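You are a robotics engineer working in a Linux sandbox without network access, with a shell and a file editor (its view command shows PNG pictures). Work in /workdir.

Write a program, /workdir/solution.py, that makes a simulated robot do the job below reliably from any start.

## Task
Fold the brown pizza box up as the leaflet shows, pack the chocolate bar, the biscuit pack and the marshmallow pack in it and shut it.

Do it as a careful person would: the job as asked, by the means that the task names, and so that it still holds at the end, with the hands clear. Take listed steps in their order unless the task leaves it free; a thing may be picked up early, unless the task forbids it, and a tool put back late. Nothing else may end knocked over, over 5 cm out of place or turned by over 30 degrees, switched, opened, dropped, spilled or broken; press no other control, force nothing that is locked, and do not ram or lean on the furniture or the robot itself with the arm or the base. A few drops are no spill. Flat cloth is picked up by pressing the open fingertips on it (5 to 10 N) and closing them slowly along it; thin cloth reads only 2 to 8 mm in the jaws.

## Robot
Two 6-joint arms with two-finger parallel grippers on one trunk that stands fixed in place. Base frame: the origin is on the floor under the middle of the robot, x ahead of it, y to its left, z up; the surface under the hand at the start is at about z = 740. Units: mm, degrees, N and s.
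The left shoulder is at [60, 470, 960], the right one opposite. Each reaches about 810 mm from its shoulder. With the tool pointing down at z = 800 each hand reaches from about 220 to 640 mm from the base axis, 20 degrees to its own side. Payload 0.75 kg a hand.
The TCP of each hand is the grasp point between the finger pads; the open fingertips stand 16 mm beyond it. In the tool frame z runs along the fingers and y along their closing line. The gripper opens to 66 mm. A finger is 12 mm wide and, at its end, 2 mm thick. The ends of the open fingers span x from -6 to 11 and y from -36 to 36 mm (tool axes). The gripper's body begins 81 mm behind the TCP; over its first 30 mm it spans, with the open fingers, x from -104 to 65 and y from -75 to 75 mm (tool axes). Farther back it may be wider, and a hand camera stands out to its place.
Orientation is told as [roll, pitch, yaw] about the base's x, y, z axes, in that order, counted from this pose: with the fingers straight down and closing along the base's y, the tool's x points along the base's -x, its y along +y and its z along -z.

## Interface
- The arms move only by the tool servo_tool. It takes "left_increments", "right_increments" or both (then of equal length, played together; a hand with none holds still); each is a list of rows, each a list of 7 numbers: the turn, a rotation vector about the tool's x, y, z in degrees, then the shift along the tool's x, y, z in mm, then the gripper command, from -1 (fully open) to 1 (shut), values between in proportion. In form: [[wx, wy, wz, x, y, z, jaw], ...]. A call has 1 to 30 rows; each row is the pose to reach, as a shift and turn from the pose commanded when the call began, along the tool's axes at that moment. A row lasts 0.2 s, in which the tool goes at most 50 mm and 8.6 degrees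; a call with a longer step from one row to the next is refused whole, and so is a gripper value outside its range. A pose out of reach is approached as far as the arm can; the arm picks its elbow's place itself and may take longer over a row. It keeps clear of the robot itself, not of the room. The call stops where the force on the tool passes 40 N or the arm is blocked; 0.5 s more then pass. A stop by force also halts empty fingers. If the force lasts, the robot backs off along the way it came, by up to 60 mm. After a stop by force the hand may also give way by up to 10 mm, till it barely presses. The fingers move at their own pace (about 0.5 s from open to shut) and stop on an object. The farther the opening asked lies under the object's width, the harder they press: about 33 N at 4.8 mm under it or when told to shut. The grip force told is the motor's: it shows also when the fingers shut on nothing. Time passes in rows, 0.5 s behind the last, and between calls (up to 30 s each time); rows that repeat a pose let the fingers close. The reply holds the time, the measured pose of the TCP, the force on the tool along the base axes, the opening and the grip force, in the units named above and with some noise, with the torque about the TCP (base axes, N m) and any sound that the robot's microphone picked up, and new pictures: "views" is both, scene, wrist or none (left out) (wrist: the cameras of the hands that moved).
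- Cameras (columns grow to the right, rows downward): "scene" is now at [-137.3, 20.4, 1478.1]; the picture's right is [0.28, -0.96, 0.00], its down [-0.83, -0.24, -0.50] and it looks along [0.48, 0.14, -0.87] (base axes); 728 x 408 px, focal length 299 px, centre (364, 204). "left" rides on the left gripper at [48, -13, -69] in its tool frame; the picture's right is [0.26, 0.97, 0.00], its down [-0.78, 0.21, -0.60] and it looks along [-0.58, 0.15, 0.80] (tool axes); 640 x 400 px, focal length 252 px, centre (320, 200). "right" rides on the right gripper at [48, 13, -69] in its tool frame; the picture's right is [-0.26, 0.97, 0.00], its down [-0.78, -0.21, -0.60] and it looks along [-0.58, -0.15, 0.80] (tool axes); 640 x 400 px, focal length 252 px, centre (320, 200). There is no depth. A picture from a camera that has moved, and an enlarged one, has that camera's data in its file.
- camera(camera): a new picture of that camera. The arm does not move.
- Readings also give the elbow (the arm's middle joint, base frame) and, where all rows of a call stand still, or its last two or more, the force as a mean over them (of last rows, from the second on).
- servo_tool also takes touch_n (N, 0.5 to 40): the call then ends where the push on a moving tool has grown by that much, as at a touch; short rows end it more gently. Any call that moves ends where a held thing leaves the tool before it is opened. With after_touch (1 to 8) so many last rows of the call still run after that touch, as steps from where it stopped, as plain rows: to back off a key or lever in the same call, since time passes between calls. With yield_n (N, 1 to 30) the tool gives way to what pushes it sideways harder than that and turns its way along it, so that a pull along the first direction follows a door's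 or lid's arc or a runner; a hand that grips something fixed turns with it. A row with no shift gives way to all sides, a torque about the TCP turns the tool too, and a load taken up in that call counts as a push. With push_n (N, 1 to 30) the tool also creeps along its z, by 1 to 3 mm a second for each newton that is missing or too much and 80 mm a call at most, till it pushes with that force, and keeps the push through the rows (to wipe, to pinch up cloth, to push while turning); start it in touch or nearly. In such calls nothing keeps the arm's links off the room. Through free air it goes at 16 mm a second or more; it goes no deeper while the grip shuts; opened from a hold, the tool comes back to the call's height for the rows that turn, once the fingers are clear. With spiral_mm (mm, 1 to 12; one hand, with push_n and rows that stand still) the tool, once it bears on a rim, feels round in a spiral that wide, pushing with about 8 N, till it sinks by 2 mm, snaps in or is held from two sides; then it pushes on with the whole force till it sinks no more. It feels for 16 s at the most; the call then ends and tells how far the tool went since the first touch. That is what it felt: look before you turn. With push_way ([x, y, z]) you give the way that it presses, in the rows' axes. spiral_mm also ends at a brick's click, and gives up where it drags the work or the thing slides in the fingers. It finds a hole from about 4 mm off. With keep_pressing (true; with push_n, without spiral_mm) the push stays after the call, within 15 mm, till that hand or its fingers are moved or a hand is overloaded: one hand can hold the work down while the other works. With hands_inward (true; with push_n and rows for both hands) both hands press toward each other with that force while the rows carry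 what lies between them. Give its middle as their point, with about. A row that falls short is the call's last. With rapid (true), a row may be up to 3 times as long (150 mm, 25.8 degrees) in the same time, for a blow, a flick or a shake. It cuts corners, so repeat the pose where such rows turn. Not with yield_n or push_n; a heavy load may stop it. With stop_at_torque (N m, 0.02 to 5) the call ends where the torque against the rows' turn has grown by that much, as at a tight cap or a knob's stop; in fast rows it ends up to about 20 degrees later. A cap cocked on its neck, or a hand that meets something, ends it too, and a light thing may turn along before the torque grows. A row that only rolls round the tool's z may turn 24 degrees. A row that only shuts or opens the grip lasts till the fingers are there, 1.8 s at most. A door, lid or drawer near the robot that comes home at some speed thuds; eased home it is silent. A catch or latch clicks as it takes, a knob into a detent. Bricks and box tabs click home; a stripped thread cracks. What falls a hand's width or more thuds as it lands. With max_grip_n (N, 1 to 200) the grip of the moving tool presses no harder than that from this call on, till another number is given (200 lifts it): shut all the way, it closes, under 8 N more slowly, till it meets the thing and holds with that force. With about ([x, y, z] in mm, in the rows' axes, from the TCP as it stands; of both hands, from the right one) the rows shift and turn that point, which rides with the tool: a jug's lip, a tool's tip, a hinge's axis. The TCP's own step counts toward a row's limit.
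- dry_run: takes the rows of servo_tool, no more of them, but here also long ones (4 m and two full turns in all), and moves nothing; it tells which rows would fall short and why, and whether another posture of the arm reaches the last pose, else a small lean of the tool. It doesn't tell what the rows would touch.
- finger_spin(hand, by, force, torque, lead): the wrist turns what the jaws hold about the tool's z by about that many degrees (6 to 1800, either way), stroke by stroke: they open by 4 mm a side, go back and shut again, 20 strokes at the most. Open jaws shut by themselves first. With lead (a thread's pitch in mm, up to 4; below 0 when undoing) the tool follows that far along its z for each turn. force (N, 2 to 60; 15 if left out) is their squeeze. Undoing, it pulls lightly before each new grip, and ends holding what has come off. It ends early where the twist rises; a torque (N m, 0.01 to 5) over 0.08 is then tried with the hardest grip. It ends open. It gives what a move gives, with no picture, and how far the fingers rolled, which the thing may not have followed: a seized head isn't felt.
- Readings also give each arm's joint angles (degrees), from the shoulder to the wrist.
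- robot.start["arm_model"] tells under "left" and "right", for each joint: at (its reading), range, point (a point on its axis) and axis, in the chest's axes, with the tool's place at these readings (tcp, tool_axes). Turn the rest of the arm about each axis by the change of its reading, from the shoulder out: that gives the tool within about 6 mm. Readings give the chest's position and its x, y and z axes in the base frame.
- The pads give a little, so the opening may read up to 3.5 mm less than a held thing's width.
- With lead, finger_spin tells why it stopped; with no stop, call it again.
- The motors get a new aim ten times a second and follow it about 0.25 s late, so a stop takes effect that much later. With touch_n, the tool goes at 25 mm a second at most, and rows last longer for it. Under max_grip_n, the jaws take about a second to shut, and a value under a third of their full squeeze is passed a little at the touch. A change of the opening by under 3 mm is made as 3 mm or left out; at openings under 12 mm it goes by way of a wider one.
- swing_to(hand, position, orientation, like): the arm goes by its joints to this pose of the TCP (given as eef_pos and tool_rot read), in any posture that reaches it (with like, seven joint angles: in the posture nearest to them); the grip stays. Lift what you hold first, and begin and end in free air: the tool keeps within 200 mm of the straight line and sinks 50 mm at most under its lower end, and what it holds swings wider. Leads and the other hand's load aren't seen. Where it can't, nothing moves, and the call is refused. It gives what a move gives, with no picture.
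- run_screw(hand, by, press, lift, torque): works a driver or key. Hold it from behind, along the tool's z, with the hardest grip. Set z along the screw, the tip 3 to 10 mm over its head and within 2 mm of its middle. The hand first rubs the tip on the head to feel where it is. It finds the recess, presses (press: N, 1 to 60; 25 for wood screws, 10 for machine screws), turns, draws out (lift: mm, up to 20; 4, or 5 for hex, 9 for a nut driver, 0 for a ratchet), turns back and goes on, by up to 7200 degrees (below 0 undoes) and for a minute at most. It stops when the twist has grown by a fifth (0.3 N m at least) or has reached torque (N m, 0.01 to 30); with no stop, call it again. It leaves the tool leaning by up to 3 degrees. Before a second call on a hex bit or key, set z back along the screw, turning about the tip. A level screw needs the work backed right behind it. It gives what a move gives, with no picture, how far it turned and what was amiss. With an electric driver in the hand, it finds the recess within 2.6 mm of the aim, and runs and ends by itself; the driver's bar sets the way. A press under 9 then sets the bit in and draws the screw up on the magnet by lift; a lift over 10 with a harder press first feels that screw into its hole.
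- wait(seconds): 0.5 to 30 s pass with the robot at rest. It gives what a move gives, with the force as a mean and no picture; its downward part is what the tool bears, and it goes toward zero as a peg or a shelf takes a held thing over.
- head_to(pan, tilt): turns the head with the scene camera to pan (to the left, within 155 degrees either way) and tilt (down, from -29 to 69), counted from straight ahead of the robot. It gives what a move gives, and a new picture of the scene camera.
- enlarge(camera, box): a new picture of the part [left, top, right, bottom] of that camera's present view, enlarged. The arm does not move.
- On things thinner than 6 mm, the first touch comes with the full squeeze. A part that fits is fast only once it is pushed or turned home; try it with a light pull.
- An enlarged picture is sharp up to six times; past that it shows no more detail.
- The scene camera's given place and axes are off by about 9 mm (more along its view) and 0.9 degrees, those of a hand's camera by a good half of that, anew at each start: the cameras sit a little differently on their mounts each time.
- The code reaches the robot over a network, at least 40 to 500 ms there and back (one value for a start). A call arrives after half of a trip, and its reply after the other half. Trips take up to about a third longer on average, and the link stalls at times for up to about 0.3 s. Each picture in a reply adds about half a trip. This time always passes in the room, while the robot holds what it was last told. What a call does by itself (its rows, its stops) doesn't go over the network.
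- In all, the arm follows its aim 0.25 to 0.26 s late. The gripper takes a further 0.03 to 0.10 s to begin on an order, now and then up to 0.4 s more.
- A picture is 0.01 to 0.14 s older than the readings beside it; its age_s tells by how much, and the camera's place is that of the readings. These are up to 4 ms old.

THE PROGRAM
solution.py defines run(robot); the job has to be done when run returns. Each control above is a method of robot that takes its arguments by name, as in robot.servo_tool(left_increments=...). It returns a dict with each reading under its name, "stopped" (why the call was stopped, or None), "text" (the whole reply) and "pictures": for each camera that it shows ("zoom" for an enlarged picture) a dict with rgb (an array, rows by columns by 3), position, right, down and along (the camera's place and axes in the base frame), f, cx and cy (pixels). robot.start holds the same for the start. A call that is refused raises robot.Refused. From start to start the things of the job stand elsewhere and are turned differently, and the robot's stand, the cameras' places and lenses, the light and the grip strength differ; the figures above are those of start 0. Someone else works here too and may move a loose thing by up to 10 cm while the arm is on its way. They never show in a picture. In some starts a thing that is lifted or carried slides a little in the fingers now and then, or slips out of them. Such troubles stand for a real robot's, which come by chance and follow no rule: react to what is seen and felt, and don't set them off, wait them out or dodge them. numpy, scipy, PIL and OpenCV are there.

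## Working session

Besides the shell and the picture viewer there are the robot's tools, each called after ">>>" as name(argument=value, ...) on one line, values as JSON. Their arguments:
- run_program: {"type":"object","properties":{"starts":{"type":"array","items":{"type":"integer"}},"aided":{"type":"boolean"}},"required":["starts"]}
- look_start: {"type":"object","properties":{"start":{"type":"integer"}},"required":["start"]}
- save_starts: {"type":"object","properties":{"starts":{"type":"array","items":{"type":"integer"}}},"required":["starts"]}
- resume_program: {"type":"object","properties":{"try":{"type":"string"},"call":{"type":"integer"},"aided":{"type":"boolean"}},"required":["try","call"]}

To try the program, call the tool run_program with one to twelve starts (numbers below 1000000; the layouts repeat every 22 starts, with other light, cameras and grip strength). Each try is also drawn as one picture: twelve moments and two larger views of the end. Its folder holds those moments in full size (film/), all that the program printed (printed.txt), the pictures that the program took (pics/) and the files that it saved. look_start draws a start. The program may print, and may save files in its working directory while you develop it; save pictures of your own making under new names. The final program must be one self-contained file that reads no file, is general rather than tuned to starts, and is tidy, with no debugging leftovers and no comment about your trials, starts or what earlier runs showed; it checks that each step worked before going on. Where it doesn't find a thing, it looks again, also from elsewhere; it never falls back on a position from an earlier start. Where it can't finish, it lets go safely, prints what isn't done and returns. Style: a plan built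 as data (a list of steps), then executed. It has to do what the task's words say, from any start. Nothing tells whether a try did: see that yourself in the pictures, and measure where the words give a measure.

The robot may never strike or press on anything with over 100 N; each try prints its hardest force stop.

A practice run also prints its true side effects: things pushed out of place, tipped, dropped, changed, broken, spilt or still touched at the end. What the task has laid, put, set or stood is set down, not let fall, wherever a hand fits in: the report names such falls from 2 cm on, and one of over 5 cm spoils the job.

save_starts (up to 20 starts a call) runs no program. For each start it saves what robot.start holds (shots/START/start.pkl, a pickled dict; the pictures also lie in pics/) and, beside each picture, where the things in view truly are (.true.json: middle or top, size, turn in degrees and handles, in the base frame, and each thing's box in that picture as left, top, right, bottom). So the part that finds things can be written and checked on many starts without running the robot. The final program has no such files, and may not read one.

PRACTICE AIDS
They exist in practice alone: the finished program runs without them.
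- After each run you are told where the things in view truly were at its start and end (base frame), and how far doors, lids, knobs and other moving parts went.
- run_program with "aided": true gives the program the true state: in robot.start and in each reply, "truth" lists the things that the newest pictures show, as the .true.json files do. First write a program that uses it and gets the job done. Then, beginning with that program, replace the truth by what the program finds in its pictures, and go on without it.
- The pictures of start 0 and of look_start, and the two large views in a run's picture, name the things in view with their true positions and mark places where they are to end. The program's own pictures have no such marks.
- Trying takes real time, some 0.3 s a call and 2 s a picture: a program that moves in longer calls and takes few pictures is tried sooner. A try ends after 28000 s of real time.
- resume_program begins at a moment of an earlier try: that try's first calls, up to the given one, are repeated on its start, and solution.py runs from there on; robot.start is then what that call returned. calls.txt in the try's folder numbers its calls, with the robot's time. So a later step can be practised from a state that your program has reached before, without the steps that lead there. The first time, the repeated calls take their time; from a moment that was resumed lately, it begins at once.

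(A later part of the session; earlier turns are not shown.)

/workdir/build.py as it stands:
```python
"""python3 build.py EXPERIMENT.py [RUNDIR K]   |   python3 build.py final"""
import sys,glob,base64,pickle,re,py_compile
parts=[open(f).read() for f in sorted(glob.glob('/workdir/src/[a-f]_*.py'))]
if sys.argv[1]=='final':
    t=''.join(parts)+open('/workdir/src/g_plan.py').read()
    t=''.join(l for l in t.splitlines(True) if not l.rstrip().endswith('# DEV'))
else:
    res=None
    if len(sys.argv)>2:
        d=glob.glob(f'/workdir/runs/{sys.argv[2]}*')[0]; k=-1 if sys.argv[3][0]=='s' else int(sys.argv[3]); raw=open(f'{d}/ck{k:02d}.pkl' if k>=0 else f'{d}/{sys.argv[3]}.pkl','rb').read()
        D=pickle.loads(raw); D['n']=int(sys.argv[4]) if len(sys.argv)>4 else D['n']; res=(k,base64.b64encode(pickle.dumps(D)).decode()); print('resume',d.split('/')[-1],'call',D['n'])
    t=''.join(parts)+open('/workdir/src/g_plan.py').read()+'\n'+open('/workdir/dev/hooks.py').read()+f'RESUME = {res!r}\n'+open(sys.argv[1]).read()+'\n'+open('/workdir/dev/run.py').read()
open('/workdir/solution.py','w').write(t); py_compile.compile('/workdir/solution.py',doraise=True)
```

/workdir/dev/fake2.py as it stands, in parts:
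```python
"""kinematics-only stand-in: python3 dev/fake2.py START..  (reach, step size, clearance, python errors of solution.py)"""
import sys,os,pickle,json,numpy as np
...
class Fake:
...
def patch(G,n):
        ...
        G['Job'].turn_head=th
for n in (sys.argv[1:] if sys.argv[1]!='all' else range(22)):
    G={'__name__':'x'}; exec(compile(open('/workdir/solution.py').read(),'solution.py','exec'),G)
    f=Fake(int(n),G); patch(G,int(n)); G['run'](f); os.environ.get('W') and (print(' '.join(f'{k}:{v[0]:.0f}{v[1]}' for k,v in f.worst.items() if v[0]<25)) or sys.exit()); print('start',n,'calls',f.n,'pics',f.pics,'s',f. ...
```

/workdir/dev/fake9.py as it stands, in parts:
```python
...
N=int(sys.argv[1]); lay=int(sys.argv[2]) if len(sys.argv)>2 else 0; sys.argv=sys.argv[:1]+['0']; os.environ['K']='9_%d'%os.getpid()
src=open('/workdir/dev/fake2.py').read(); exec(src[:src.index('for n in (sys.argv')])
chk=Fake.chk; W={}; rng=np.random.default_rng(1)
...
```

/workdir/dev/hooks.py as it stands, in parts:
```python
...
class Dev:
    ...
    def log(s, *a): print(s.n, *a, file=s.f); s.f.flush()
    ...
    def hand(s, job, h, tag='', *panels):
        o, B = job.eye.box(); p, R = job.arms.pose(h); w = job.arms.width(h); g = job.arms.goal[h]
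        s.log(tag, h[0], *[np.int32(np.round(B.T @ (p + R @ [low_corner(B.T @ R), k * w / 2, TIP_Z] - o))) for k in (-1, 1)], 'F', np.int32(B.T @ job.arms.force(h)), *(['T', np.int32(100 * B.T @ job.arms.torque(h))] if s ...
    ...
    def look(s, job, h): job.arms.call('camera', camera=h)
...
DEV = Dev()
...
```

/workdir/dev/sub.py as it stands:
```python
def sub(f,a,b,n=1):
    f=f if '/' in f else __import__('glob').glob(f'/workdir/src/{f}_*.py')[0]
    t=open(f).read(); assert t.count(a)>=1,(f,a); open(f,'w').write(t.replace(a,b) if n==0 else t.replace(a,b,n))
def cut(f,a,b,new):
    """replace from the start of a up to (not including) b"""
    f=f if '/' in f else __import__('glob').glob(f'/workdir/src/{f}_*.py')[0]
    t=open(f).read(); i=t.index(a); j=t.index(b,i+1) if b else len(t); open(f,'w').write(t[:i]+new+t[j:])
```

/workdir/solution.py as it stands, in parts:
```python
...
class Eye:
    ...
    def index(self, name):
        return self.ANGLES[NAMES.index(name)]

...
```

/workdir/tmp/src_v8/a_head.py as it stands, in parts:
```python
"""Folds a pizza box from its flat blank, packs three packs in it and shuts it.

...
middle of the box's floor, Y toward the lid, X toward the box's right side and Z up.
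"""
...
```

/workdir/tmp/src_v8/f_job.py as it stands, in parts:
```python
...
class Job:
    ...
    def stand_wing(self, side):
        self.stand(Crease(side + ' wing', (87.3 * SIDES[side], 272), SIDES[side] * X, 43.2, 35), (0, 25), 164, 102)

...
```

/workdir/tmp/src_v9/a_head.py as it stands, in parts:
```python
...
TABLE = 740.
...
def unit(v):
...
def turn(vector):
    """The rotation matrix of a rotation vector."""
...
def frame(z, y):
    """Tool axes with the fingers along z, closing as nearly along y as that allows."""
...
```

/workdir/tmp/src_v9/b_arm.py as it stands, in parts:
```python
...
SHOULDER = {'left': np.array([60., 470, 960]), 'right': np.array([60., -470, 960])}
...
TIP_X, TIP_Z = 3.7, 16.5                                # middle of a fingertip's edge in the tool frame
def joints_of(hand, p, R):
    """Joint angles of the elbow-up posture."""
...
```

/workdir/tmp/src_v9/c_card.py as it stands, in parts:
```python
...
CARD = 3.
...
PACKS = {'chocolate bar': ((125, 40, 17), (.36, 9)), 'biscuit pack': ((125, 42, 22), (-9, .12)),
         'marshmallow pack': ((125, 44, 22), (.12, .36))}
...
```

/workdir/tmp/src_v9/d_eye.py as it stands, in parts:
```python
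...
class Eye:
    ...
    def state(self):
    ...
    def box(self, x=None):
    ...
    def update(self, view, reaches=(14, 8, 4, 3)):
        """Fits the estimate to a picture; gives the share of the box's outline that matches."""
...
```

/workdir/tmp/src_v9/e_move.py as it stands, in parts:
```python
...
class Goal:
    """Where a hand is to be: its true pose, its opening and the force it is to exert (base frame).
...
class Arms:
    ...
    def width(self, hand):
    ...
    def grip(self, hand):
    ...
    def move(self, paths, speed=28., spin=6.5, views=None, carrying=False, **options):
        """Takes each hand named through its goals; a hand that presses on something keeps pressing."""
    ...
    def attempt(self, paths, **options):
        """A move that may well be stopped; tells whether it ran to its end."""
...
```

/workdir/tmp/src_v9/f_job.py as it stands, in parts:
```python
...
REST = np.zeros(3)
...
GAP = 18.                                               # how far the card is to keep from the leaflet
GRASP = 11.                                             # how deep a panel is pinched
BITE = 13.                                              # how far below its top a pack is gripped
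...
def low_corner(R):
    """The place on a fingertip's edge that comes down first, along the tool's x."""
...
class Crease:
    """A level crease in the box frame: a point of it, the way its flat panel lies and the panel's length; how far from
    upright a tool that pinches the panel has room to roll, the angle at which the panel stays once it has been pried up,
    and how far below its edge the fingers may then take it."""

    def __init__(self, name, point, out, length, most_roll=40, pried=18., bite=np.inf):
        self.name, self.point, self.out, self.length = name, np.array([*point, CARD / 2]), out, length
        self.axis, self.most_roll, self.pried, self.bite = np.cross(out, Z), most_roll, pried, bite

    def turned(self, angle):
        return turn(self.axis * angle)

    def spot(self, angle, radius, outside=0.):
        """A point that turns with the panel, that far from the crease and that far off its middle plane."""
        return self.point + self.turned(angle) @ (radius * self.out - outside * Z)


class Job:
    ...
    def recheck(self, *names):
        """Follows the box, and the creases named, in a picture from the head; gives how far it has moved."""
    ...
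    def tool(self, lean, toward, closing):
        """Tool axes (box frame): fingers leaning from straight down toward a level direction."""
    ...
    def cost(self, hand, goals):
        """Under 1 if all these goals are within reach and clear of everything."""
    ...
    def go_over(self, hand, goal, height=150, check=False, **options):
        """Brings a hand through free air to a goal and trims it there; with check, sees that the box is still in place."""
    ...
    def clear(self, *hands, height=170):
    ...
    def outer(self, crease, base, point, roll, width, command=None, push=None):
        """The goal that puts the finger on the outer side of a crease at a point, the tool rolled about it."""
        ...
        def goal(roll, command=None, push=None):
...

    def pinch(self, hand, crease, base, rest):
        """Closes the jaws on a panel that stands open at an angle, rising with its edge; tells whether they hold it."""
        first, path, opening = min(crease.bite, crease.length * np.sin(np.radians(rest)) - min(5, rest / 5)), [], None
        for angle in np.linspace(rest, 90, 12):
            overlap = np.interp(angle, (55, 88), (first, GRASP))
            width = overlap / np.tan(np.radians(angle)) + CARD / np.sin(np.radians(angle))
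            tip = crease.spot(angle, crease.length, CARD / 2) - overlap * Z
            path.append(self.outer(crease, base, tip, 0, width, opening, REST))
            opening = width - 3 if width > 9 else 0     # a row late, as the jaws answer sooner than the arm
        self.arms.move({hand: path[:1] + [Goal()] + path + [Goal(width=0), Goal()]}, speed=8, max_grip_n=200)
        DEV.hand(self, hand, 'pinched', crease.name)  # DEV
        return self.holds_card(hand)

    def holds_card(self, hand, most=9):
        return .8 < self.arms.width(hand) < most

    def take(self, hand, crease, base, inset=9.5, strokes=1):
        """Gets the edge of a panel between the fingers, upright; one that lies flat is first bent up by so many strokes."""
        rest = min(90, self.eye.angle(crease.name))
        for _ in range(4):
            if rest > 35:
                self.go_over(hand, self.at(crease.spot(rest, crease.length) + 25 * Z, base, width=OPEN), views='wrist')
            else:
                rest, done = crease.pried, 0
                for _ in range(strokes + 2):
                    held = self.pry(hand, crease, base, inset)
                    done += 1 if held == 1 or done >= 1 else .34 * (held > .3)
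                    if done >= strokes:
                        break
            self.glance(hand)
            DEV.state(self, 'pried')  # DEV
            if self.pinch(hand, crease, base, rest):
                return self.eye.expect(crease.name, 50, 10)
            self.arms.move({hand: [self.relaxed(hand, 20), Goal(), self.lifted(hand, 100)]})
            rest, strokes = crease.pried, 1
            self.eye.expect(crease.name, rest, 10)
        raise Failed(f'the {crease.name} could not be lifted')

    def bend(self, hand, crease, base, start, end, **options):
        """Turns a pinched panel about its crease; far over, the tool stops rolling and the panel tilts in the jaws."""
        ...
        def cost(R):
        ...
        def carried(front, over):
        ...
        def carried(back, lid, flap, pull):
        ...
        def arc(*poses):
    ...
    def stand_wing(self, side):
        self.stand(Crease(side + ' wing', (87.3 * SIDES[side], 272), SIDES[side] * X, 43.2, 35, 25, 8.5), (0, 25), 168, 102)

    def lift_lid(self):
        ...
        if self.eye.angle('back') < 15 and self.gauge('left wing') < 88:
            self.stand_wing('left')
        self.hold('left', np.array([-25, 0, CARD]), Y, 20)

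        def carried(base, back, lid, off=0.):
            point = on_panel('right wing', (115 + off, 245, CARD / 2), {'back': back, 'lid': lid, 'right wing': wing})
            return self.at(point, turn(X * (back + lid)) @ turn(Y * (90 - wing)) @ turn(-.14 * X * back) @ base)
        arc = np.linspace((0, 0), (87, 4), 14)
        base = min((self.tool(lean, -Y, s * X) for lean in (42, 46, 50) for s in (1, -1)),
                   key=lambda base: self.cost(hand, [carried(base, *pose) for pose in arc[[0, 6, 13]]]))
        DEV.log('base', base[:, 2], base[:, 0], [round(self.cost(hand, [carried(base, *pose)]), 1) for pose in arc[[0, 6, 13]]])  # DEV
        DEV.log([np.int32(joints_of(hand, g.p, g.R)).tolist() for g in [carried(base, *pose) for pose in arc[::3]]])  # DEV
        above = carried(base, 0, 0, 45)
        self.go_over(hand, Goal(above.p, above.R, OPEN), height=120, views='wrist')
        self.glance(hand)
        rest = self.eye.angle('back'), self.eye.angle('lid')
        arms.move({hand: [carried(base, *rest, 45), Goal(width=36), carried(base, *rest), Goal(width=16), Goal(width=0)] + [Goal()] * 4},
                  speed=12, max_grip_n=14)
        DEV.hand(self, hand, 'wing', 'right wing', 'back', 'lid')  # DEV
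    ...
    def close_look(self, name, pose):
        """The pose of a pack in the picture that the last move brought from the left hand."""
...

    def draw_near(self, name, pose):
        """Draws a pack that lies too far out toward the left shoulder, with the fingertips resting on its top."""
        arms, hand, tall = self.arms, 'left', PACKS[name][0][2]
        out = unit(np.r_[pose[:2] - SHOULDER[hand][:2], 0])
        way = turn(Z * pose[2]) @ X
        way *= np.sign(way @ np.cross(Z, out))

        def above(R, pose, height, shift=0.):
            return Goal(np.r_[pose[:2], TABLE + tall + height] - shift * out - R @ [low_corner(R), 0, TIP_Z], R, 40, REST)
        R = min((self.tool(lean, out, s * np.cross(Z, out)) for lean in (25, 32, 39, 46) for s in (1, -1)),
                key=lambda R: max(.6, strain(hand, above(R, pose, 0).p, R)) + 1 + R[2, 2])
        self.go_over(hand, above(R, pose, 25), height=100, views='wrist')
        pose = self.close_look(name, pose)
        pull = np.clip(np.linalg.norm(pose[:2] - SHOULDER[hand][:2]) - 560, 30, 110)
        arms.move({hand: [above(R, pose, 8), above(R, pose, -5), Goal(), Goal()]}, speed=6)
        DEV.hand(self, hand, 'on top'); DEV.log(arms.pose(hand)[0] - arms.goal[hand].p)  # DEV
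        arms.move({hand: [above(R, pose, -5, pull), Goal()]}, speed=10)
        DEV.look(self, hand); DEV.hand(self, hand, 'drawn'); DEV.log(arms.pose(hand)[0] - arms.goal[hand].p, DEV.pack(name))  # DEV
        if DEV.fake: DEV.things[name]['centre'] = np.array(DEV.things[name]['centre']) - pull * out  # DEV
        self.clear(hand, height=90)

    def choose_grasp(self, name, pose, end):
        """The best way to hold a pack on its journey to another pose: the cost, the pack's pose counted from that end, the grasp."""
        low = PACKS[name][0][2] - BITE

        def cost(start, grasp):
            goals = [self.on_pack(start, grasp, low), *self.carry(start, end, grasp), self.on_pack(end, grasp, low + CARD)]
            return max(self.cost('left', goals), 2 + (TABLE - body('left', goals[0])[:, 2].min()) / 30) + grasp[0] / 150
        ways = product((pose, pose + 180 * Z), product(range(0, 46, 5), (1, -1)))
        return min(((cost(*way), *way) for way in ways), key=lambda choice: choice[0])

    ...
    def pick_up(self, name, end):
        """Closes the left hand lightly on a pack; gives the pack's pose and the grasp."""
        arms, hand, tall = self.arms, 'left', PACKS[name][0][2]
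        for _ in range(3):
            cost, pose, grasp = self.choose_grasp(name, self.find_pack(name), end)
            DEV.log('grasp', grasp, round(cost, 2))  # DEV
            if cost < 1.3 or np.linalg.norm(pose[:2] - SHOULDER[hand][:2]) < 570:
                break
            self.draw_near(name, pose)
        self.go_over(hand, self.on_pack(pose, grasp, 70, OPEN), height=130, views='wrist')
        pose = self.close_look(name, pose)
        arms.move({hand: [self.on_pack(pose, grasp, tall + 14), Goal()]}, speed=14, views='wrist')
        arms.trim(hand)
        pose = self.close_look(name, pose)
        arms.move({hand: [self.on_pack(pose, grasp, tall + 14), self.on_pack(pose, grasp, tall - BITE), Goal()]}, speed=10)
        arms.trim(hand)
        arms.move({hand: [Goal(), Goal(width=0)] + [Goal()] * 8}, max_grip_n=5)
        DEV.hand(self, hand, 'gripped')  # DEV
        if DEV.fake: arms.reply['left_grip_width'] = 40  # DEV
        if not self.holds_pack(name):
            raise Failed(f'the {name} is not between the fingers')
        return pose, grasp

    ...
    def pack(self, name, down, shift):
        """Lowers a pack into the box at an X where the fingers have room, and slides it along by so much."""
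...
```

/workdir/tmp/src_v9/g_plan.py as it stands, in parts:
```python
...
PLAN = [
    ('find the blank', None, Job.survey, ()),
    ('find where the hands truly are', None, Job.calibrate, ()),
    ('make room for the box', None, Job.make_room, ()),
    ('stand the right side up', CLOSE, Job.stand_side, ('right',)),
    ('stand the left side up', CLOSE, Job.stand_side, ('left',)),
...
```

```bash
cd /workdir; ./L 094 0 999 170; ./L 093_start74 200 225 150; ./L 093_start22 290 320 150 | grep -v stage
```

```text
189 == 0 relatch t 361.0
189 before r [-95 58 35] [-90 58 35] F [-10 -9 -4] w 4.2 g 4.0 ls 82.5
190 waited r [-94 58 35] [-90 58 35] F [-9 -8 -6] w 4.2 g 4.0 ls 82.5
191 asked 3.2 r [-94 58 36] [-90 58 36] F [-9 -7 -6] w 4.2 g 3.2 ls 82.5
192 asked 0 r [-94 58 36] [-90 58 36] F [-7 -6 -5] w 4.1 g 3.6 ls 82.9
193 max 30 r [-94 58 36] [-90 58 36] F [-6 -6 -6] w 4.1 g 3.7 ls 82.9
194 max 200 r [-94 58 36] [-90 58 36] F [-7 -5 -6] w 4.1 g 3.7 ls 83.0
194 ck0 box [411.4 -44.1 175.3] 0.99 [407.0, -44.0, 746.0] 174.0 2 floor -0~0/2 front 0~0/2 back 0~0/-2 rfe -44~0/-43 rbe -45~1/-43 ls 27~1/83 lfe 0~0/1
194 END t 372.0
200 stage r [-134 62 9] [-87 62 1] F [-12 -11 19] w 48.6 g 10.8 ls 35.3
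201 stage r [-133 63 13] [-87 62 1] F [-13 -13 18] w 47.3 g 10.4 ls 40.8
202 stage r [-130 64 17] [-86 63 1] F [-12 -12 18] w 46.6 g 8.5 ls 46.3
203 stage r [-124 64 30] [-89 62 3] F [-2 0 13] w 43.9 g 4.0 ls 62.6
204 rolled r [-149 57 28] [-83 57 27] F [6 5 1] w 66.0 g 0.0 ls 31.8
205 pried box [402.4 -19.2 172.5] 0.99 [406.0, -14.0, 741.0] 173.0 0 rs 92~1/92 rfe -41~1/-40 rbe -43~1/-40 ls 31~1/32 lfe 0~0/1
206 pinched r [-95 60 36] [-91 60 36] F [-9 -9 -5] w 4.4 g 4.1 ls 80.6
210 bent 130 r [-62 60 27] [-60 60 26] F [0 -1 0] w 2.0 g 32.7 ls 124.8
212 bent 162 r [-56 62 17] [-53 62 15] F [-1 0 17] w 3.4 g 11.1 ls 136.7
213 excess 1.4 r [-56 62 17] [-53 62 15] F [-1 0 17] w 3.4 g 11.1 ls 136.7
215 excess 0.9 r [-56 62 16] [-53 62 14] F [0 1 20] w 3.7 g 10.0 ls 137.8
217 excess 0.7 r [-55 62 16] [-52 62 14] F [-2 0 19] w 4.1 g 11.2 ls 138.4
219 held r [-56 62 16] [-52 62 14] F [-1 0 19] w 4.1 g 10.9 ls 138.3
221 bent 125 r [-66 64 25] [-64 64 24] F [0 0 -1] w 2.4 g 9.6 ls 121.2
223 bent 92 r [-90 59 43] [-88 59 42] F [5 5 0] w 1.7 g 33.5 ls 85.7
293 hold [0. 5. -8.7] l [-31 22 1] [35 22 1] F [-3 5 24] w 65.8 g 0.1
302 seat -1.8 -44 r [6 386 -1] [5 320 2] F [-4 0 21] w 66.0 g 1.1 flap 0.1
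309 rolled r [0 386 31] [0 320 30] F [-5 0 -2] w 66.0 g 0.1 flap 18.1
310 pried box [414.3 -40.7 180.3] 1.0 [418.0, -40.0, 741.0] 180.0 0 flap 18~2/18 rbe 85~2/85 lbe 87~1/87
311 pinched r [0 353 34] [0 350 34] F [9 11 10] w 3.0 g 26.9 flap 56.2
312 STOP stopped in row 28 (right hand): the held thing left the tool; the commanded pose is now the measured one
314 up r [0 41 271] [0 41 271] F [2 2 -2] w 0.0 g 20.2 back 11.4 lid 3.6 flap 56.2
317 down r [-3 354 22] [-3 354 22] F [-2 0 0] w 0.0 g 20.8 back -0.0 lid 2.2 flap 25.8
317 l [-32 23 1] [34 23 1] F [-2 5 23] w 66.0 g 0.8
319 bent 102 r [6 324 29] [6 324 29] F [2 0 0] w 0.0 g 20.0 flap 25.8
319 TROUBLE perform raise_back crease_flap bend Failed: the flap has slipped from the fingers
319 exc l [-32 23 1] [34 23 1] F [-3 5 23] w 66.0 g 0.2
319 exc r [6 324 29] [6 324 29] F [2 0 0] w 0.0 g 20.0
319 box [414.3 -40.7 180.3] 1.0 [418.0, -39.0, 741.0] 180.0 0 lid 0~0/3 flap 50~10/26 rbe 85~2/85 lbe 87~1/87
```

```bash
cd /workdir; cat > dev/x94.py <<'E'
def relatch(job):
    a, h = job.arms, 'right'
    crease = Crease('left side', (-91.5, 57), -X, 51.5)
    base = job.eye.box()[1].T @ a.goal[h].R
    DEV.hand(job, h, 'before', 'left side')
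    job.bend(h, crease, base, 85, 68)
    job.bend(h, crease, base, 68, 90)
    job.recheck(); DEV.state(job)
PLAN[:] = [('relatch', None, relatch, ())]
E
python3 build.py dev/x94.py 093_start209 s188
```

```text
resume 093_start209 call 188
```

>>> resume_program(try="093_start209", call=188, aided=true)

```text
start 209: the program ran to its end; ended at 400 s after 13 calls; force stops 0; side effects: none; picture: runs/095_start209/film.png
truly, at the start (base frame, mm): brown pizza box middle [438.0, -28.0, 741.0], turned 166.0 degrees; chocolate bar middle [262.0, 233.0, 748.0], turned -74.0 degrees; brown pizza box inside top [438.0, -30.0, 743.0], turned 166.0 degrees; biscuit pack middle [394.0, 261.0, 751.0], turned -110.0 degrees; marshmallow pack middle [570.0, 266.0, 751.0], turned 161.0 degrees; brown pizza box right side middle [325.0, 1.0, 741.0], turned to 0.0 degrees (shut 90.0, open 0.0); brown pizza box right back ear middle [295.0, -117.0, 741.0], turned to 0.0 degrees (shut 90.0, open 0.0); brown pizza box back wall middle [408.0, -147.0, 741.0], turned to -0.0 degrees (shut 90.0, open 0.0); brown pizza box inner wall middle [483.0, 146.0, 741.0], turned to 0.0 degrees (shut 90.0, open 0.0); brown pizza box wall top middle [476.0, 118.0, 741.0], turned to 0.0 degrees (shut 90.0, open 0.0); brown pizza box right front ear middle [356.0, 120.0, 741.0], turned to -0.0 degrees (shut 90.0, open 0.0); brown pizza box front wall middle [469.0, 90.0, 741.0], turned to -0.0 degrees (shut 90.0, open 0.0); brown pizza box left side middle [552.0, -58.0, 741.0], turned to 0.0 degrees (shut 90.0, open 0.0); brown pizza box right lid wing middle [274.0, -237.0, 741.0], turned to 0.0 degrees (shut 90.0, open 0.0); brown pizza box left back ear middle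 [521.0, -175.0, 741.0], turned to 0.0 degrees (shut 90.0, open 0.0); brown pizza box lid middle [379.0, -260.0, 741.0], turned to -0.0 degrees (shut 90.0, open 0.0)
truly, at the end (base frame, mm): brown pizza box middle [393.0, -49.0, 742.0], turned 177.0 degrees; chocolate bar middle [262.0, 233.0, 748.0], turned -74.0 degrees; brown pizza box inside top [393.0, -51.0, 743.0], turned 177.0 degrees; biscuit pack middle [394.0, 261.0, 751.0], turned -110.0 degrees; marshmallow pack middle [570.0, 266.0, 751.0], turned 161.0 degrees; brown pizza box lid flap middle [376.0, -400.0, 742.0], turned to 0.1 degrees (shut 90.0, open 0.0); brown pizza box right lid wing middle [275.0, -286.0, 742.0], turned to 0.3 degrees (shut 90.0, open 0.0); brown pizza box lid middle [382.0, -288.0, 741.0], turned to 0.0 degrees (shut 90.0, open 0.0); brown pizza box inner wall middle [401.0, 130.0, 743.0], turned to -0.0 degrees (shut 90.0, open 0.0); brown pizza box right back ear middle [277.0, -158.0, 767.0], turned to -43.1 degrees (shut 90.0, open 0.0); brown pizza box left lid wing middle [488.0, -296.0, 742.0], turned to 0.1 degrees (shut 90.0, open 0.0); brown pizza box right front ear middle [287.0, 71.0, 767.0], turned to -42.9 degrees (shut 90.0, open 0.0); brown pizza box wall top middle [400.0, 102.0, 742.0], turned to 1.2 degrees (shut 90.0, open 0.0); brown pizza box back wall middle [387.0, -171.0, 742.0], turned to -0.0 degrees (shut 90.0, open 0.0); brown pizza box front wall middle [399.0, 73.0, 742.0], turned to 0.6 degrees (shut 90.0, open 0.0); brown pizza box left back ear middle [498.0, -176.0, 758.0], turned to -0.0 degrees (shut 90.0, open 0.0)
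truly, parts that move: brown pizza box right side turns from 90 (shut) to 0 (open) degrees: 0 at the start, 0 to 91.3 on the way, 91.3 at the end; brown pizza box right back ear turns from 90 (shut) to 0 (open) degrees: 0 at the start, -43.2 to 0 on the way, -43.1 at the end; brown pizza box back wall turns from 90 (shut) to 0 (open) degrees: -0 at the start, -2.2 to -0 on the way, -0 at the end; brown pizza box inner wall turns from 90 (shut) to 0 (open) degrees: 0 at the start, 0 to 0 on the way, -0 at the end; brown pizza box wall top turns from 90 (shut) to 0 (open) degrees: 0 at the start, 0 to 1.3 on the way, 1.2 at the end; brown pizza box right front ear turns from 90 (shut) to 0 (open) degrees: -0 at the start, -42.9 to -0 on the way, -42.9 at the end; brown pizza box front wall turns from 90 (shut) to 0 (open) degrees: -0 at the start, -0 to 2.1 on the way, 0.6 at the end; brown pizza box left side turns from 90 (shut) to 0 (open) degrees: 0 at the start, 0 to 82.5 on the way, 41.5 at the end
relatch: a move ended early: right hand out of reach, approached as far as the arm can: row 6 (row 6: joint 2 at its end (1 is at the shoulder); short by 3.0 mm and 1.0 degrees)
relatch: a move ended early: right hand out of reach, approached as far as the arm can: row 20 (row 20: joint 2 at its end (1 is at the shoulder); short by 5.0 mm and 3.0 degrees)
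relatch: a move ended early: right hand out of reach, approached as far as the arm can: row 20 (row 20: joint 2 at its end (1 is at the shoulder); short by 4.0 mm and 3.0 degrees)
```

```bash
cd /workdir; ./L 095 0 999 170; ./L 093_start209 186 200 150
```

```text
189 == 0 relatch t 361.0
189 before r [-95 58 35] [-90 58 35] F [-10 -9 -4] w 4.2 g 4.0 ls 82.5
190 TEXT ['right hand out of reach, approached as far as the arm can: row 6 (row 6: joint 2 at its end (1 is at the shoulder); short by 3.0 mm and 1.0 degrees)']
190 TROUBLE perform relatch bend move Stopped: a move ended early: right hand out of reach, approached as far as the arm can: row 6 (row 6: joint 2 at its end (1 is at th
190 exc l [-32 -130 1] [34 -126 0] F [-1 2 23] w 65.8 g 0.0
190 exc r [-100 59 34] [-98 59 34] F [0 0 0] w 2.0 g 33.2
190 box [411.4 -44.1 175.3] 0.99 [408.0, -44.0, 744.0] 174.0 2 floor -0~0/2 front 0~0/2 rim 0~0/1 back 0~0/-2 rfe -44~0/-43 rbe -45~1/-43 ls 27~1/69 lfe 0~0/1
194 before r [70 391 290] [91 328 291] F [-2 0 1] w 65.9 g 0.0 ls 41.5
195 TEXT ['right hand out of reach, approached as far as the arm can: row 20 (row 20: joint 2 at its end (1 is at the shoulder); short by 5.0 mm and 3.0 degrees)']
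195 TROUBLE perform relatch bend move Stopped: a move ended early: right hand out of reach, approached as far as the arm can: row 20 (row 20: joint 2 at its end (1 is at 
195 exc l [124 -398 230] [103 -460 232] F [-3 1 0] w 65.9 g 0.0
195 exc r [-107 93 36] [-86 31 43] F [-1 0 0] w 65.9 g 0.1
195 box [393.8 -50.3 177.3] 0.92 [393.0, -49.0, 742.0] 177.0 0 rim 0~0/1 rfe -44~0/-43 rbe -45~1/-43 ls 28~1/42 lfe 0~0/1
198 before r [68 388 292] [90 326 293] F [-3 -1 2] w 65.9 g 0.1 ls 41.5
199 TEXT ['right hand out of reach, approached as far as the arm can: row 20 (row 20: joint 2 at its end (1 is at the shoulder); short by 4.0 mm and 3.0 degrees)']
199 TROUBLE perform relatch bend move Stopped: a move ended early: right hand out of reach, approached as far as the arm can: row 20 (row 20: joint 2 at its end (1 is at 
199 exc l [127 -397 245] [106 -460 246] F [-1 0 0] w 65.9 g 0.0
199 exc r [-106 97 32] [-86 34 39] F [5 3 1] w 65.9 g 0.0
199 box [393.6 -50.4 177.4] 0.94 [393.0, -49.0, 742.0] 177.0 0 rim 0~0/1 rfe -44~0/-43 rbe -45~0/-43 ls 28~1/42 lfe 0~0/1
201 GAVE UP
201 END t 399.5
186 rolled r [-147 59 28] [-82 59 28] F [8 5 0] w 65.7 g 0.0 ls 27.4
187 pried box [411.4 -44.1 175.3] 0.99 [411.0, -43.0, 742.0] 175.0 0 rfe -44~0/-43 rbe -45~1/-43 ls 27~1/27 lfe 0~0/1
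188 pinched r [-94 58 35] [-90 58 35] F [-11 -9 -6] w 4.2 g 3.7 ls 82.5
192 bent 130 r [-65 59 29] [-62 59 26] F [-2 -2 0] w 4.8 g 5.3 ls 117.6
194 bent 162 r [-57 60 19] [-55 60 16] F [0 3 21] w 3.9 g 11.6 ls 138.4
195 excess 3.1 r [-57 60 19] [-55 60 16] F [0 3 21] w 3.9 g 11.6 ls 138.5
197 excess 2.1 r [-57 60 18] [-53 60 14] F [-3 -1 20] w 4.8 g 10.0 ls 140.8
199 excess 1.7 r [-57 60 17] [-53 60 14] F [-4 -2 21] w 5.0 g 10.9 ls 141.6
```

```bash
cd /workdir; cat > dev/x94.py <<'E'
def relatch(job):
    a, h = job.arms, 'right'
    DEV.hand(job, h, 'before', 'left side')
    for _ in range(2):
        a.move({h: [Goal(width=a.width(h) + 3.5), Goal(), Goal(width=0), Goal(), Goal()]}); DEV.look(job, h); DEV.hand(job, h, 'again', 'left side')
    job.recheck(); DEV.state(job)
PLAN[:] = [('relatch', None, relatch, ())]
E
python3 build.py dev/x94.py 093_start209 s188; grep -h "held.* ls " runs/09[23]*/log.txt | awk '{printf "%s ", $NF}'; echo;  grep -h "held.* rs " runs/09[23]*/log.txt | awk '{printf "%s ", $NF}'; echo; grep -h "held.* [lr]w " runs/09[23]*/log.txt | awk '{printf "%s ", $NF}'
```

```text
resume 093_start209 call 188
161.8 162.1 162.4 152.4 160.4 149.0 161.9 152.6 159.0 162.3 160.8 162.2 160.9 161.0 160.7 161.0 162.7 160.2 160.2 161.5 147.3 160.2 138.3 162.5 162.3 
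161.0 160.7 160.9 160.2 159.9 161.0 161.1 161.5 161.2 159.7 160.6 160.5 159.3 161.2 161.9 161.1 161.1 155.0 161.2 161.7 162.1 160.8 161.0 161.2 
155.3 161.1 156.7 163.1 160.2 159.5 133.1 160.6 159.8 155.6 159.8 160.6 159.8 158.0 160.3 155.0 163.9 158.0 151.8 159.5 132.4 161.6 160.6 156.2 161.8 165.3 161.4 160.1 162.0 164.8 164.7 164.1 166.3 168.4 168.6 164.5 170.3 168.4 167.7 164.0 169.0 164.3 163.6 165.0 169.6 163.6 160.0 164.1 169.3 168.5 162.4 166.4 
```

>>> resume_program(try="093_start209", call=188, aided=true)

```text
start 209: the program ran to its end; ended at 365 s after 6 calls; force stops 0; side effects: treat box front is still touched; treat box left side is still touched; picture: runs/096_start209/film.png
truly, at the start (base frame, mm): brown pizza box middle [438.0, -28.0, 741.0], turned 166.0 degrees; chocolate bar middle [262.0, 233.0, 748.0], turned -74.0 degrees; brown pizza box inside top [438.0, -30.0, 743.0], turned 166.0 degrees; biscuit pack middle [394.0, 261.0, 751.0], turned -110.0 degrees; marshmallow pack middle [570.0, 266.0, 751.0], turned 161.0 degrees; brown pizza box right side middle [325.0, 1.0, 741.0], turned to 0.0 degrees (shut 90.0, open 0.0); brown pizza box right back ear middle [295.0, -117.0, 741.0], turned to 0.0 degrees (shut 90.0, open 0.0); brown pizza box back wall middle [408.0, -147.0, 741.0], turned to -0.0 degrees (shut 90.0, open 0.0); brown pizza box inner wall middle [483.0, 146.0, 741.0], turned to 0.0 degrees (shut 90.0, open 0.0); brown pizza box wall top middle [476.0, 118.0, 741.0], turned to 0.0 degrees (shut 90.0, open 0.0); brown pizza box right front ear middle [356.0, 120.0, 741.0], turned to -0.0 degrees (shut 90.0, open 0.0); brown pizza box front wall middle [469.0, 90.0, 741.0], turned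 to -0.0 degrees (shut 90.0, open 0.0); brown pizza box left side middle [552.0, -58.0, 741.0], turned to 0.0 degrees (shut 90.0, open 0.0); brown pizza box right lid wing middle [274.0, -237.0, 741.0], turned to 0.0 degrees (shut 90.0, open 0.0); brown pizza box left back ear middle [521.0, -175.0, 741.0], turned to 0.0 degrees (shut 90.0, open 0.0); brown pizza box lid middle [379.0, -260.0, 741.0], turned to -0.0 degrees (shut 90.0, open 0.0)
truly, at the end (base frame, mm): brown pizza box middle [408.0, -44.0, 744.0], turned 174.0 degrees; chocolate bar middle [262.0, 233.0, 748.0], turned -74.0 degrees; brown pizza box inside top [408.0, -46.0, 746.0], turned 174.0 degrees; biscuit pack middle [394.0, 261.0, 751.0], turned -110.0 degrees; marshmallow pack middle [570.0, 266.0, 751.0], turned 161.0 degrees; brown pizza box front wall middle [421.0, 78.0, 741.0], turned to 1.6 degrees (shut 90.0, open 0.0); brown pizza box wall top middle [424.0, 106.0, 742.0], turned to 0.7 degrees (shut 90.0, open 0.0); brown pizza box inner wall middle [427.0, 135.0, 742.0], turned to -0.0 degrees (shut 90.0, open 0.0); brown pizza box left side middle [500.0, -53.0, 770.0], turned to 87.5 degrees (shut 90.0, open 0.0); brown pizza box left back ear middle [488.0, -174.0, 773.0], turned to 0.0 degrees (shut 90.0, open 0.0); brown pizza box left front ear middle [512.0, 69.0, 766.0], turned to 1.2 degrees (shut 90.0, open 0.0); brown pizza box right front ear middle [310.0, 82.0, 767.0], turned to -42.9 degrees (shut 90.0, open 0.0); brown pizza box back wall middle [395.0, -166.0, 747.0], turned to -2.0 degrees (shut 90.0, open 0.0); brown pizza box right side middle [318.0, -34.0, 770.0], turned to 91.3 degrees (shut 90.0, open 0.0); brown pizza box left lid wing middle [490.0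, -296.0, 745.0], turned to 0.1 degrees (shut 90.0, open 0.0); brown pizza box right back ear middle [287.0, -145.0, 774.0], turned to -43.2 degrees (shut 90.0, open 0.0)
truly, parts that move: brown pizza box right side turns from 90 (shut) to 0 (open) degrees: 0 at the start, 0 to 91.3 on the way, 91.3 at the end; brown pizza box right back ear turns from 90 (shut) to 0 (open) degrees: 0 at the start, -43.2 to 0 on the way, -43.2 at the end; brown pizza box back wall turns from 90 (shut) to 0 (open) degrees: -0 at the start, -2.2 to -0 on the way, -2 at the end; brown pizza box inner wall turns from 90 (shut) to 0 (open) degrees: 0 at the start, 0 to 0 on the way, -0 at the end; brown pizza box wall top turns from 90 (shut) to 0 (open) degrees: 0 at the start, 0 to 0.7 on the way, 0.7 at the end; brown pizza box right front ear turns from 90 (shut) to 0 (open) degrees: -0 at the start, -42.9 to -0 on the way, -42.9 at the end; brown pizza box front wall turns from 90 (shut) to 0 (open) degrees: -0 at the start, -0 to 2.1 on the way, 1.6 at the end; brown pizza box left side turns from 90 (shut) to 0 (open) degrees: 0 at the start, 0 to 87.6 on the way, 87.5 at the end
```

```bash
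cd /workdir; ./L 096 0 999 170
```

```text
189 == 0 relatch t 361.0
189 before r [-95 58 35] [-90 58 35] F [-10 -9 -4] w 4.2 g 4.0 ls 82.5
191 again r [-90 59 35] [-88 59 35] F [-7 -6 0] w 2.0 g 33.0 ls 87.6
193 again r [-91 59 35] [-89 59 35] F [-3 -1 0] w 2.0 g 33.0 ls 87.4
194 box [409.5 -45.7 174.4] 0.66 [408.0, -44.0, 744.0] 174.0 2 floor -0~0/2 front 0~0/2 back 0~0/-2 rfe -44~0/-43 rbe -45~1/-43 ls 27~1/87 lfe 0~0/1
194 ck0 box [409.5 -45.7 174.4] 0.66 [408.0, -44.0, 744.0] 174.0 2 floor -0~0/2 front 0~0/2 back 0~0/-2 rfe -44~0/-43 rbe -45~1/-43 ls 27~1/87 lfe 0~0/1
194 END t 364.5
```

```bash
cd /workdir; for d in runs/093*; do sed -n '/== 14/,/== 15/p' $d/log.txt | grep -E "station|base|hold|\[\[| up " | sed 's/np.float64//g; s/  */ /g; s/\[ /[/g' | cut -c1-150 | head -5; done | head -64
```

```text
476 hold [0. 5. -8.7] l [-58 -1 2] [8 -1 2] F [-7 10 18] w 65.5 g 0.1
476 base [0. -0.7 -0.7] [0. 0.7 -0.7] [(0.7), 0.5, (0.8)]
476 [[6, -51, 117, 66, 52, -136], [19, -65, 113, 41, 46, -96], [34, -66, 100, 13, 56, -57], [46, -58, 82, -2, 75, -36], [55, -40, 54, -11, 100, -26]]
481 up r [81 73 144] [83 73 144] F [6 9 -2] w 2.2 g 13.1 rw 99.8 back 83.2 lid 1.4
587 hold [0. 5. -8.7] l [-56 0 1] [10 -1 1] F [-3 6 19] w 66.0 g 0.5
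587 base [0. -0.7 -0.7] [0. 0.7 -0.7] [(0.6), 0.5, (0.8)]
587 [[5, -50, 114, 61, 55, -135], [18, -64, 111, 39, 49, -99], [33, -66, 100, 13, 57, -61], [45, -59, 84, -2, 74, -40], [55, -43, 59, -12, 97, -29]]
592 up r [81 75 146] [83 75 146] F [4 8 -1] w 2.2 g 13.8 rw 99.1 back 80.7 lid 3.0
457 hold [0. 5. -8.7] l [-58 -2 1] [8 -1 1] F [-9 13 20] w 65.6 g 0.0
457 base [0. -0.7 -0.7] [0. 0.7 -0.7] [(0.6), 0.5, (0.8)]
457 [[6, -52, 119, 67, 51, -137], [20, -66, 115, 41, 45, -96], [35, -67, 101, 13, 55, -56], [46, -59, 83, -1, 75, -35], [55, -41, 55, -10, 100, -25]]
462 up r [85 71 142] [87 71 142] F [8 10 -6] w 2.4 g 13.2 rw 100.6 back 85.4 lid -1.6
512 hold [0. 5. -8.7] l [-56 -1 0] [10 -2 0] F [-2 5 18] w 66.0 g 0.0
512 base [0. -0.7 -0.7] [0. 0.7 -0.7] [(0.7), 0.5, (0.8)]
512 [[6, -52, 119, 67, 51, -137], [20, -66, 115, 41, 45, -96], [35, -67, 101, 13, 55, -56], [46, -59, 84, -1, 75, -35], [55, -41, 56, -10, 100, -25]]
517 up r [83 71 142] [86 70 142] F [7 9 -6] w 2.3 g 15.6 rw 100.3 back 85.1 lid -0.1
495 hold [0. 5. -8.7] l [-57 -3 0] [9 -4 0] F [0 2 21] w 65.9 g 0.0
495 base [0. -0.7 -0.7] [0. 0.7 -0.7] [(0.6), 0.5, (0.8)]
495 [[6, -51, 117, 67, 52, -136], [19, -65, 113, 41, 46, -95], [34, -66, 100, 13, 55, -56], [46, -58, 82, -2, 75, -36], [55, -40, 54, -10, 100, -26]]
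500 up r [83 72 141] [85 71 141] F [6 10 -6] w 2.4 g 14.2 rw 99.4 back 85.0 lid -2.2
537 hold [0. 5. -8.7] l [-57 -2 1] [9 -4 1] F [-4 6 20] w 66.0 g 0.1
537 base [0. -0.7 -0.7] [0. 0.7 -0.7] [(0.7), 0.5, (0.8)]
537 [[6, -50, 116, 65, 52, -135], [19, -64, 112, 40, 47, -96], [34, -65, 99, 13, 56, -58], [45, -58, 82, -2, 75, -37], [55, -40, 54, -11, 100, -27]]
542 up r [82 70 143] [84 70 143] F [3 5 -4] w 2.3 g 14.1 rw 99.3 back 85.6 lid -1.6
541 station [418. -28. 178.] [418.5 -28.8 177.4] [0.2 0. ]
546 hold [0. 5. -8.7] l [-60 -1 2] [6 -1 2] F [-5 6 21] w 65.9 g 0.1
546 base [0. -0.8 -0.6] [0. 0.6 -0.8] [(0.9), 0.5, (0.7)]
546 [[8, -51, 123, 78, 51, -145], [21, -67, 118, 51, 42, -100], [36, -68, 103, 18, 51, -54], [47, -59, 84, 0, 71, -32], [56, -41, 54, -7, 98, -22]]
551 up r [79 74 146] [82 74 146] F [5 9 -1] w 2.3 g 12.5 rw 98.7 back 80.2 lid 3.5
560 station [418. -32. 178.] [421.5 -31. 177.7] [0.1 0.1]
564 hold [0. 5. -8.7] l [-59 -1 3] [7 -1 2] F [-2 3 18] w 66.0 g 0.1
564 base [0. -0.8 -0.6] [0. 0.6 -0.8] [(0.9), 0.5, (0.7)]
564 [[7, -51, 122, 77, 52, -144], [21, -66, 118, 50, 42, -100], [35, -68, 103, 18, 51, -55], [47, -59, 84, 0, 71, -33], [55, -41, 54, -8, 98, -22]]
569 up r [79 74 146] [81 74 146] F [4 9 -4] w 2.4 g 14.3 rw 98.5 back 81.3 lid 1.5
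620 hold [0. 5. -8.7] l [-57 -2 2] [8 -2 1] F [-8 9 18] w 65.7 g 0.0
620 base [0. -0.7 -0.7] [0. 0.7 -0.7] [(0.7), 0.5, (0.8)]
620 [[5, -51, 117, 66, 52, -137], [19, -65, 114, 41, 46, -96], [34, -66, 100, 13, 55, -57], [45, -59, 83, -2, 75, -36], [55, -41, 55, -11, 100, -26]]
625 up r [80 73 145] [82 73 145] F [5 10 -4] w 2.2 g 14.1 rw 98.9 back 83.4 lid 1.6
513 hold [0. 5. -8.7] l [-58 -1 1] [7 -1 0] F [-7 9 20] w 65.8 g 0.0
513 base [0. -0.7 -0.7] [0. 0.7 -0.7] [(0.8), 0.5, (0.8)]
513 [[6, -51, 117, 66, 52, -137], [19, -65, 113, 41, 46, -96], [34, -66, 100, 13, 55, -57], [45, -59, 83, -2, 75, -36], [55, -41, 55, -11, 100, -26]]
518 up r [84 74 144] [87 74 144] F [7 9 -6] w 2.3 g 13.5 rw 99.6 back 80.6 lid 1.6
536 station [414. -28. 178.] [418. -28.3 176.8] [0. 0.]
541 hold [0. 5. -8.7] l [-57 -2 2] [9 -2 2] F [0 0 18] w 66.0 g 0.1
541 base [0. -0.8 -0.6] [0. 0.6 -0.8] [(0.9), 0.5, (0.8)]
541 [[8, -51, 124, 80, 51, -145], [22, -67, 119, 51, 41, -99], [37, -68, 104, 18, 50, -53], [47, -59, 84, 1, 71, -31], [56, -41, 54, -7, 98, -21]]
546 up r [80 71 143] [82 70 143] F [5 10 -4] w 2.0 g 16.8 rw 99.3 back 83.3 lid 0.6
500 station [414. -28. 178.] [414.1 -30.2 178. ] [0. 0.]
504 hold [0. 5. -8.7] l [-57 0 3] [9 0 3] F [0 1 19] w 65.7 g 0.0
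504 base [0. -0.7 -0.7] [0. 0.7 -0.7] [(0.7), 0.5, (0.8)]
504 [[9, -53, 123, 74, 48, -139], [23, -67, 117, 44, 42, -92], [38, -67, 101, 13, 54, -51], [48, -58, 82, -1, 75, -31], [56, -39, 51, -9, 102, -22]]
512 station [418. -28. 180.] [409.7 -25.5 178.5] [0. 0.]
```

```bash
cd /workdir; cat dev/sub.py; python3 - <<'E'
import numpy as np
G={'__name__':'x'}
src=''.join(open(f'/workdir/src/{f}').read() for f in ('a_head.py','b_arm.py','c_card.py'))
exec(src,G); globals().update(G)
for r in (560,600,640,680,700,720,735,745,750):
    row=[]
    for lean in (20,25,32,39,46,50,54,58):
        R=frame(turn(np.cross(X,Z)*lean)@-Z, np.cross(Z,X))
        p=SHOULDER['left']*[1,1,0]+[r,0,757]-R@[-6 if R[2,0]>0 else 11,0,16.5]
        q=joints_of('left',p,R); D=np.linalg.norm(p-199.8*R[:,2]-SHOULDER['left'])
        row.append(f'{lean}:{q[1]:.0f},{q[4]:.0f}{"!" if abs(q[3])>90 else ""}')
    print(r,*row, R[2,0].round(2))
E
```

```text
def sub(f,a,b,n=1):
    f=f if '/' in f else __import__('glob').glob(f'/workdir/src/{f}_*.py')[0]
    t=open(f).read(); assert t.count(a)>=1,(f,a); open(f,'w').write(t.replace(a,b) if n==0 else t.replace(a,b,n))
def cut(f,a,b,new):
    """replace from the start of a up to (not including) b"""
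    f=f if '/' in f else __import__('glob').glob(f'/workdir/src/{f}_*.py')[0]
    t=open(f).read(); i=t.index(a); j=t.index(b,i+1) if b else len(t); open(f,'w').write(t[:i]+new+t[j:])
560 20:-35,35 25:-37,26 32:-39,14 39:-40,2 46:-40,10! 50:-40,17! 54:-39,23! 58:-38,30! -0.85
600 20:-28,42 25:-31,33 32:-33,21 39:-35,9 46:-35,4! 50:-35,10! 54:-35,17! 58:-34,24! -0.85
640 20:-18,52 25:-22,42 32:-26,28 39:-29,15 46:-30,3 50:-30,4! 54:-30,11! 58:-29,17! -0.85
680 20:-4,67 25:-9,56 32:-17,38 39:-21,24 46:-23,11 50:-24,4 54:-24,3! 58:-24,10! -0.85
700 20:-4,67 25:-3,61 32:-10,46 39:-16,29 46:-19,15 50:-20,8 54:-20,1 58:-20,6! -0.85
720 20:-4,67 25:-3,61 32:-2,53 39:-9,36 46:-14,21 50:-16,13 54:-16,5 58:-17,2! -0.85
735 20:-4,67 25:-3,61 32:-2,53 39:-1,45 46:-9,26 50:-11,17 54:-13,9 58:-13,2 -0.85
745 20:-4,67 25:-3,61 32:-2,53 39:-1,45 46:-4,31 50:-8,21 54:-10,13 58:-11,5 -0.85
750 20:-4,67 25:-3,61 32:-2,53 39:-1,45 46:-1,35 50:-6,23 54:-8,14 58:-9,6 -0.85
```

```bash
cd /workdir; cat > tmp/e.py <<'E'
exec(open('dev/sub.py').read())
cut('f','    def draw_near(','    def choose_grasp(','''    def draw_near(self, name, pose):
        """Draws a pack that lies too far out toward the left shoulder, with the fingertips resting on the near part of its top."""
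        arms, hand, (_, wide, tall) = self.arms, 'left', PACKS[name][0]
        out = unit(np.r_[pose[:2] - SHOULDER[hand][:2], 0])
        near = (wide / 2 - 10) / max(.4, abs(out @ turn(Z * pose[2]) @ Y))

        def above(height, shift=0.):
            point = np.r_[pose[:2], TABLE + tall + height] - (near + shift) * out
            R = self.tool(np.interp((point - SHOULDER[hand]) @ out, (600, 680, 745), (25, 37, 54)), out, np.cross(Z, out))
            return Goal(point - R @ [low_corner(R), 0, TIP_Z], R, 18, REST)
        self.go_over(hand, above(45, 25), height=100, views='wrist')
        pose = self.close_look(name, pose)
        pull = np.clip(np.linalg.norm(pose[:2] - SHOULDER[hand][:2]) - 560, 30, 110)
        arms.attempt({hand: [above(12), above(-5), Goal(), Goal()]}, speed=6)
        DEV.look(self, hand); DEV.hand(self, hand, 'on top'); DEV.log(arms.pose(hand)[0] - arms.goal[hand].p)  # DEV
        arms.move({hand: [above(-5, shift) for shift in np.linspace(10, pull, 6)] + [Goal()]}, speed=10)
        DEV.look(self, hand); DEV.hand(self, hand, 'drawn'); DEV.log(arms.pose(hand)[0] - arms.goal[hand].p, DEV.pack(name))  # DEV
        if DEV.fake: DEV.things[name]['centre'] = np.array(DEV.things[name]['centre']) - pull * out  # DEV
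        self.clear(hand, height=90)

''')
cut('f','    """A level crease in the box frame','    def turned(','''    """A level crease in the box frame: a point of it, the way its flat panel lies, the panel's length and how far from
    upright a tool that pinches the panel has room to roll."""

    def __init__(self, name, point, out, length, most_roll=40):
        self.name, self.point, self.out, self.length = name, np.array([*point, CARD / 2]), out, length
        self.axis, self.most_roll = np.cross(out, Z), most_roll

''')
sub('f','43.2, 35, 25, 8.5)','43.2, 35)')
sub('f','crease.pried','PRIED',0)
sub('f',"GRASP = 11.    ","PRIED = 18.                                             # the angle at which a panel stays once it has been pried up\nGRASP = 11.    ")
cut('f','    def pinch(','    def holds_card(','''    def pinch(self, hand, crease, base, rest):
        """Closes the jaws on a panel that stands open at an angle, rising with its edge; tells whether they hold it."""
        arms, path, opening = self.arms, [], None

        def deepest(angle):
            return crease.length * np.sin(np.radians(angle)) - min(5, rest / 5)
        for angle in np.linspace(rest, 90, 12):
            overlap = min(deepest(angle), np.interp(angle, (55, 88), (max(deepest(rest), GRASP), GRASP)))
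            width = overlap / np.tan(np.radians(angle)) + CARD / np.sin(np.radians(angle))
            tip = crease.spot(angle, crease.length, CARD / 2) - overlap * Z
            path.append(self.outer(crease, base, tip, 0, width, opening, REST))
            opening = width - 3 if width > 9 else 0     # a row late, as the jaws answer sooner than the arm
        arms.move({hand: path[:1] + [Goal()] + path + [Goal(width=0), Goal()]}, speed=8, max_grip_n=200)
        DEV.hand(self, hand, 'pinched', crease.name)  # DEV
        for _ in range(2):
            if arms.grip(hand) < 15 and self.holds_card(hand):      # the jaws have stopped on the slanting panel
                arms.move({hand: [Goal(width=arms.width(hand) + 3.5), Goal(), Goal(width=0), Goal(), Goal()]})
                DEV.hand(self, hand, 'pinched anew', crease.name)  # DEV
        return self.holds_card(hand, 3.4) and np.linalg.norm(arms.pose(hand)[0] - arms.goal[hand].p) < 13

''')
sub('f','''        base = min((self.tool(lean, -Y, s * X) for lean in (42, 46, 50) for s in (1, -1)),
                   key=lambda base: self.cost(hand, [carried(base, *pose) for pose in arc[[0, 6, 13]]]))
''','''        base = min((self.tool(50, -Y, s * X) for s in (1, -1)),
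                   key=lambda base: self.cost(hand, [carried(base, *pose) for pose in arc[[0, 6, 13]]]))
''')
E
python3 tmp/e.py; python3 build.py dev/all.py; (K=1 python3 dev/fake2.py 0 3 8 12 15 17 21 | grep -v "^The box"; O=30 G=TROUBLE python3 dev/fake8.py) 2>&1 | cut -c1-260 | tail -30
```

```text
start 0 calls 534 pics 166 s 814  
start 3 calls 531 pics 166 s 814  
start 8 calls 577 pics 191 s 889 328r:far592 498l:far600 500l:far594 502l:far594,sh67 503l:far601 5
start 12 calls 537 pics 170 s 823  
start 15 calls 538 pics 170 s 825  
start 17 calls 531 pics 166 s 811  
start 21 calls 538 pics 170 s 824  

[] card -19 | reach 1:16r6 3:18r6 4:12rf 10:17rP 11:11rf 12:19l6 13:19l6 14:16r6 15:2lf 16:12lf 17:19l6 18:18r6 | leaf 9.5:5edge@245 11:21r@330 12:15r@345 | 328r:far592 498l:far600 500l:far594 502l:far594,sh67 503l:far601
```

```bash
cd /workdir; sed -i 's/if cost < 1.3 or np.linalg.norm/if cost < 1.12 or np.linalg.norm/' src/f_job.py; python3 build.py dev/all.py; cat > tmp/far.py <<'E'
import sys,os
sys.argv=sys.argv[:1]+['0']; os.environ['K']='far'
src=open('/workdir/dev/fake2.py').read(); exec(src[:src.index('for n in (sys.argv')])
for c,yaw in (((673,44),68),((673,44),150),((673,44),20),((780,230),80),((790,400),0),((700,120),110),((640,111),70)):
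    G={'__name__':'x'}; exec(compile(open('/workdir/solution.py').read(),'solution.py','exec'),G)
    f=Fake(0,G); patch(G,0); G['PLAN'][:]=[G['PLAN'][0],G['PLAN'][17]]; f.fake_box=[418,-44,182]
    f.things['marshmallow pack'].update(centre=[*c,751],yaw=yaw); G['run'](f); print(c,yaw,round(np.hypot(c[0]-60,c[1]-470)),' '.join(f.msgs[:14]),[l.strip() for l in open('log.txt') if 'grasp' in l])
E
python3 tmp/far.py; python3 build.py dev/all.py 093_start74 16
```

```text
(673, 44) 68 746  ['3 grasp (30, -1) 3.5', '10 grasp (30, -1) 1.84', '17 grasp (20, 1) 0.72']
(673, 44) 150 746  ['3 grasp (40, 1) 1.79', '10 grasp (30, 1) 0.75']
(673, 44) 20 746  ['3 grasp (45, -1) 2.67', '10 grasp (35, 1) 1.19', '17 grasp (25, 1) 0.67']
(780, 230) 80 759 5l:sh69 7l:sh67 ['3 grasp (0, 1) 3.77', '10 grasp (0, 1) 2.1', '17 grasp (20, 1) 0.78']
(790, 400) 0 733  ['3 grasp (45, 1) 1.5', '10 grasp (25, 1) 0.72']
(700, 120) 110 729  ['3 grasp (45, -1) 1.96', '10 grasp (35, -1) 0.82']
(640, 111) 70 682  ['3 grasp (25, -1) 2.55', '10 grasp (25, -1) 0.89']
resume 093_start74 call 575
```

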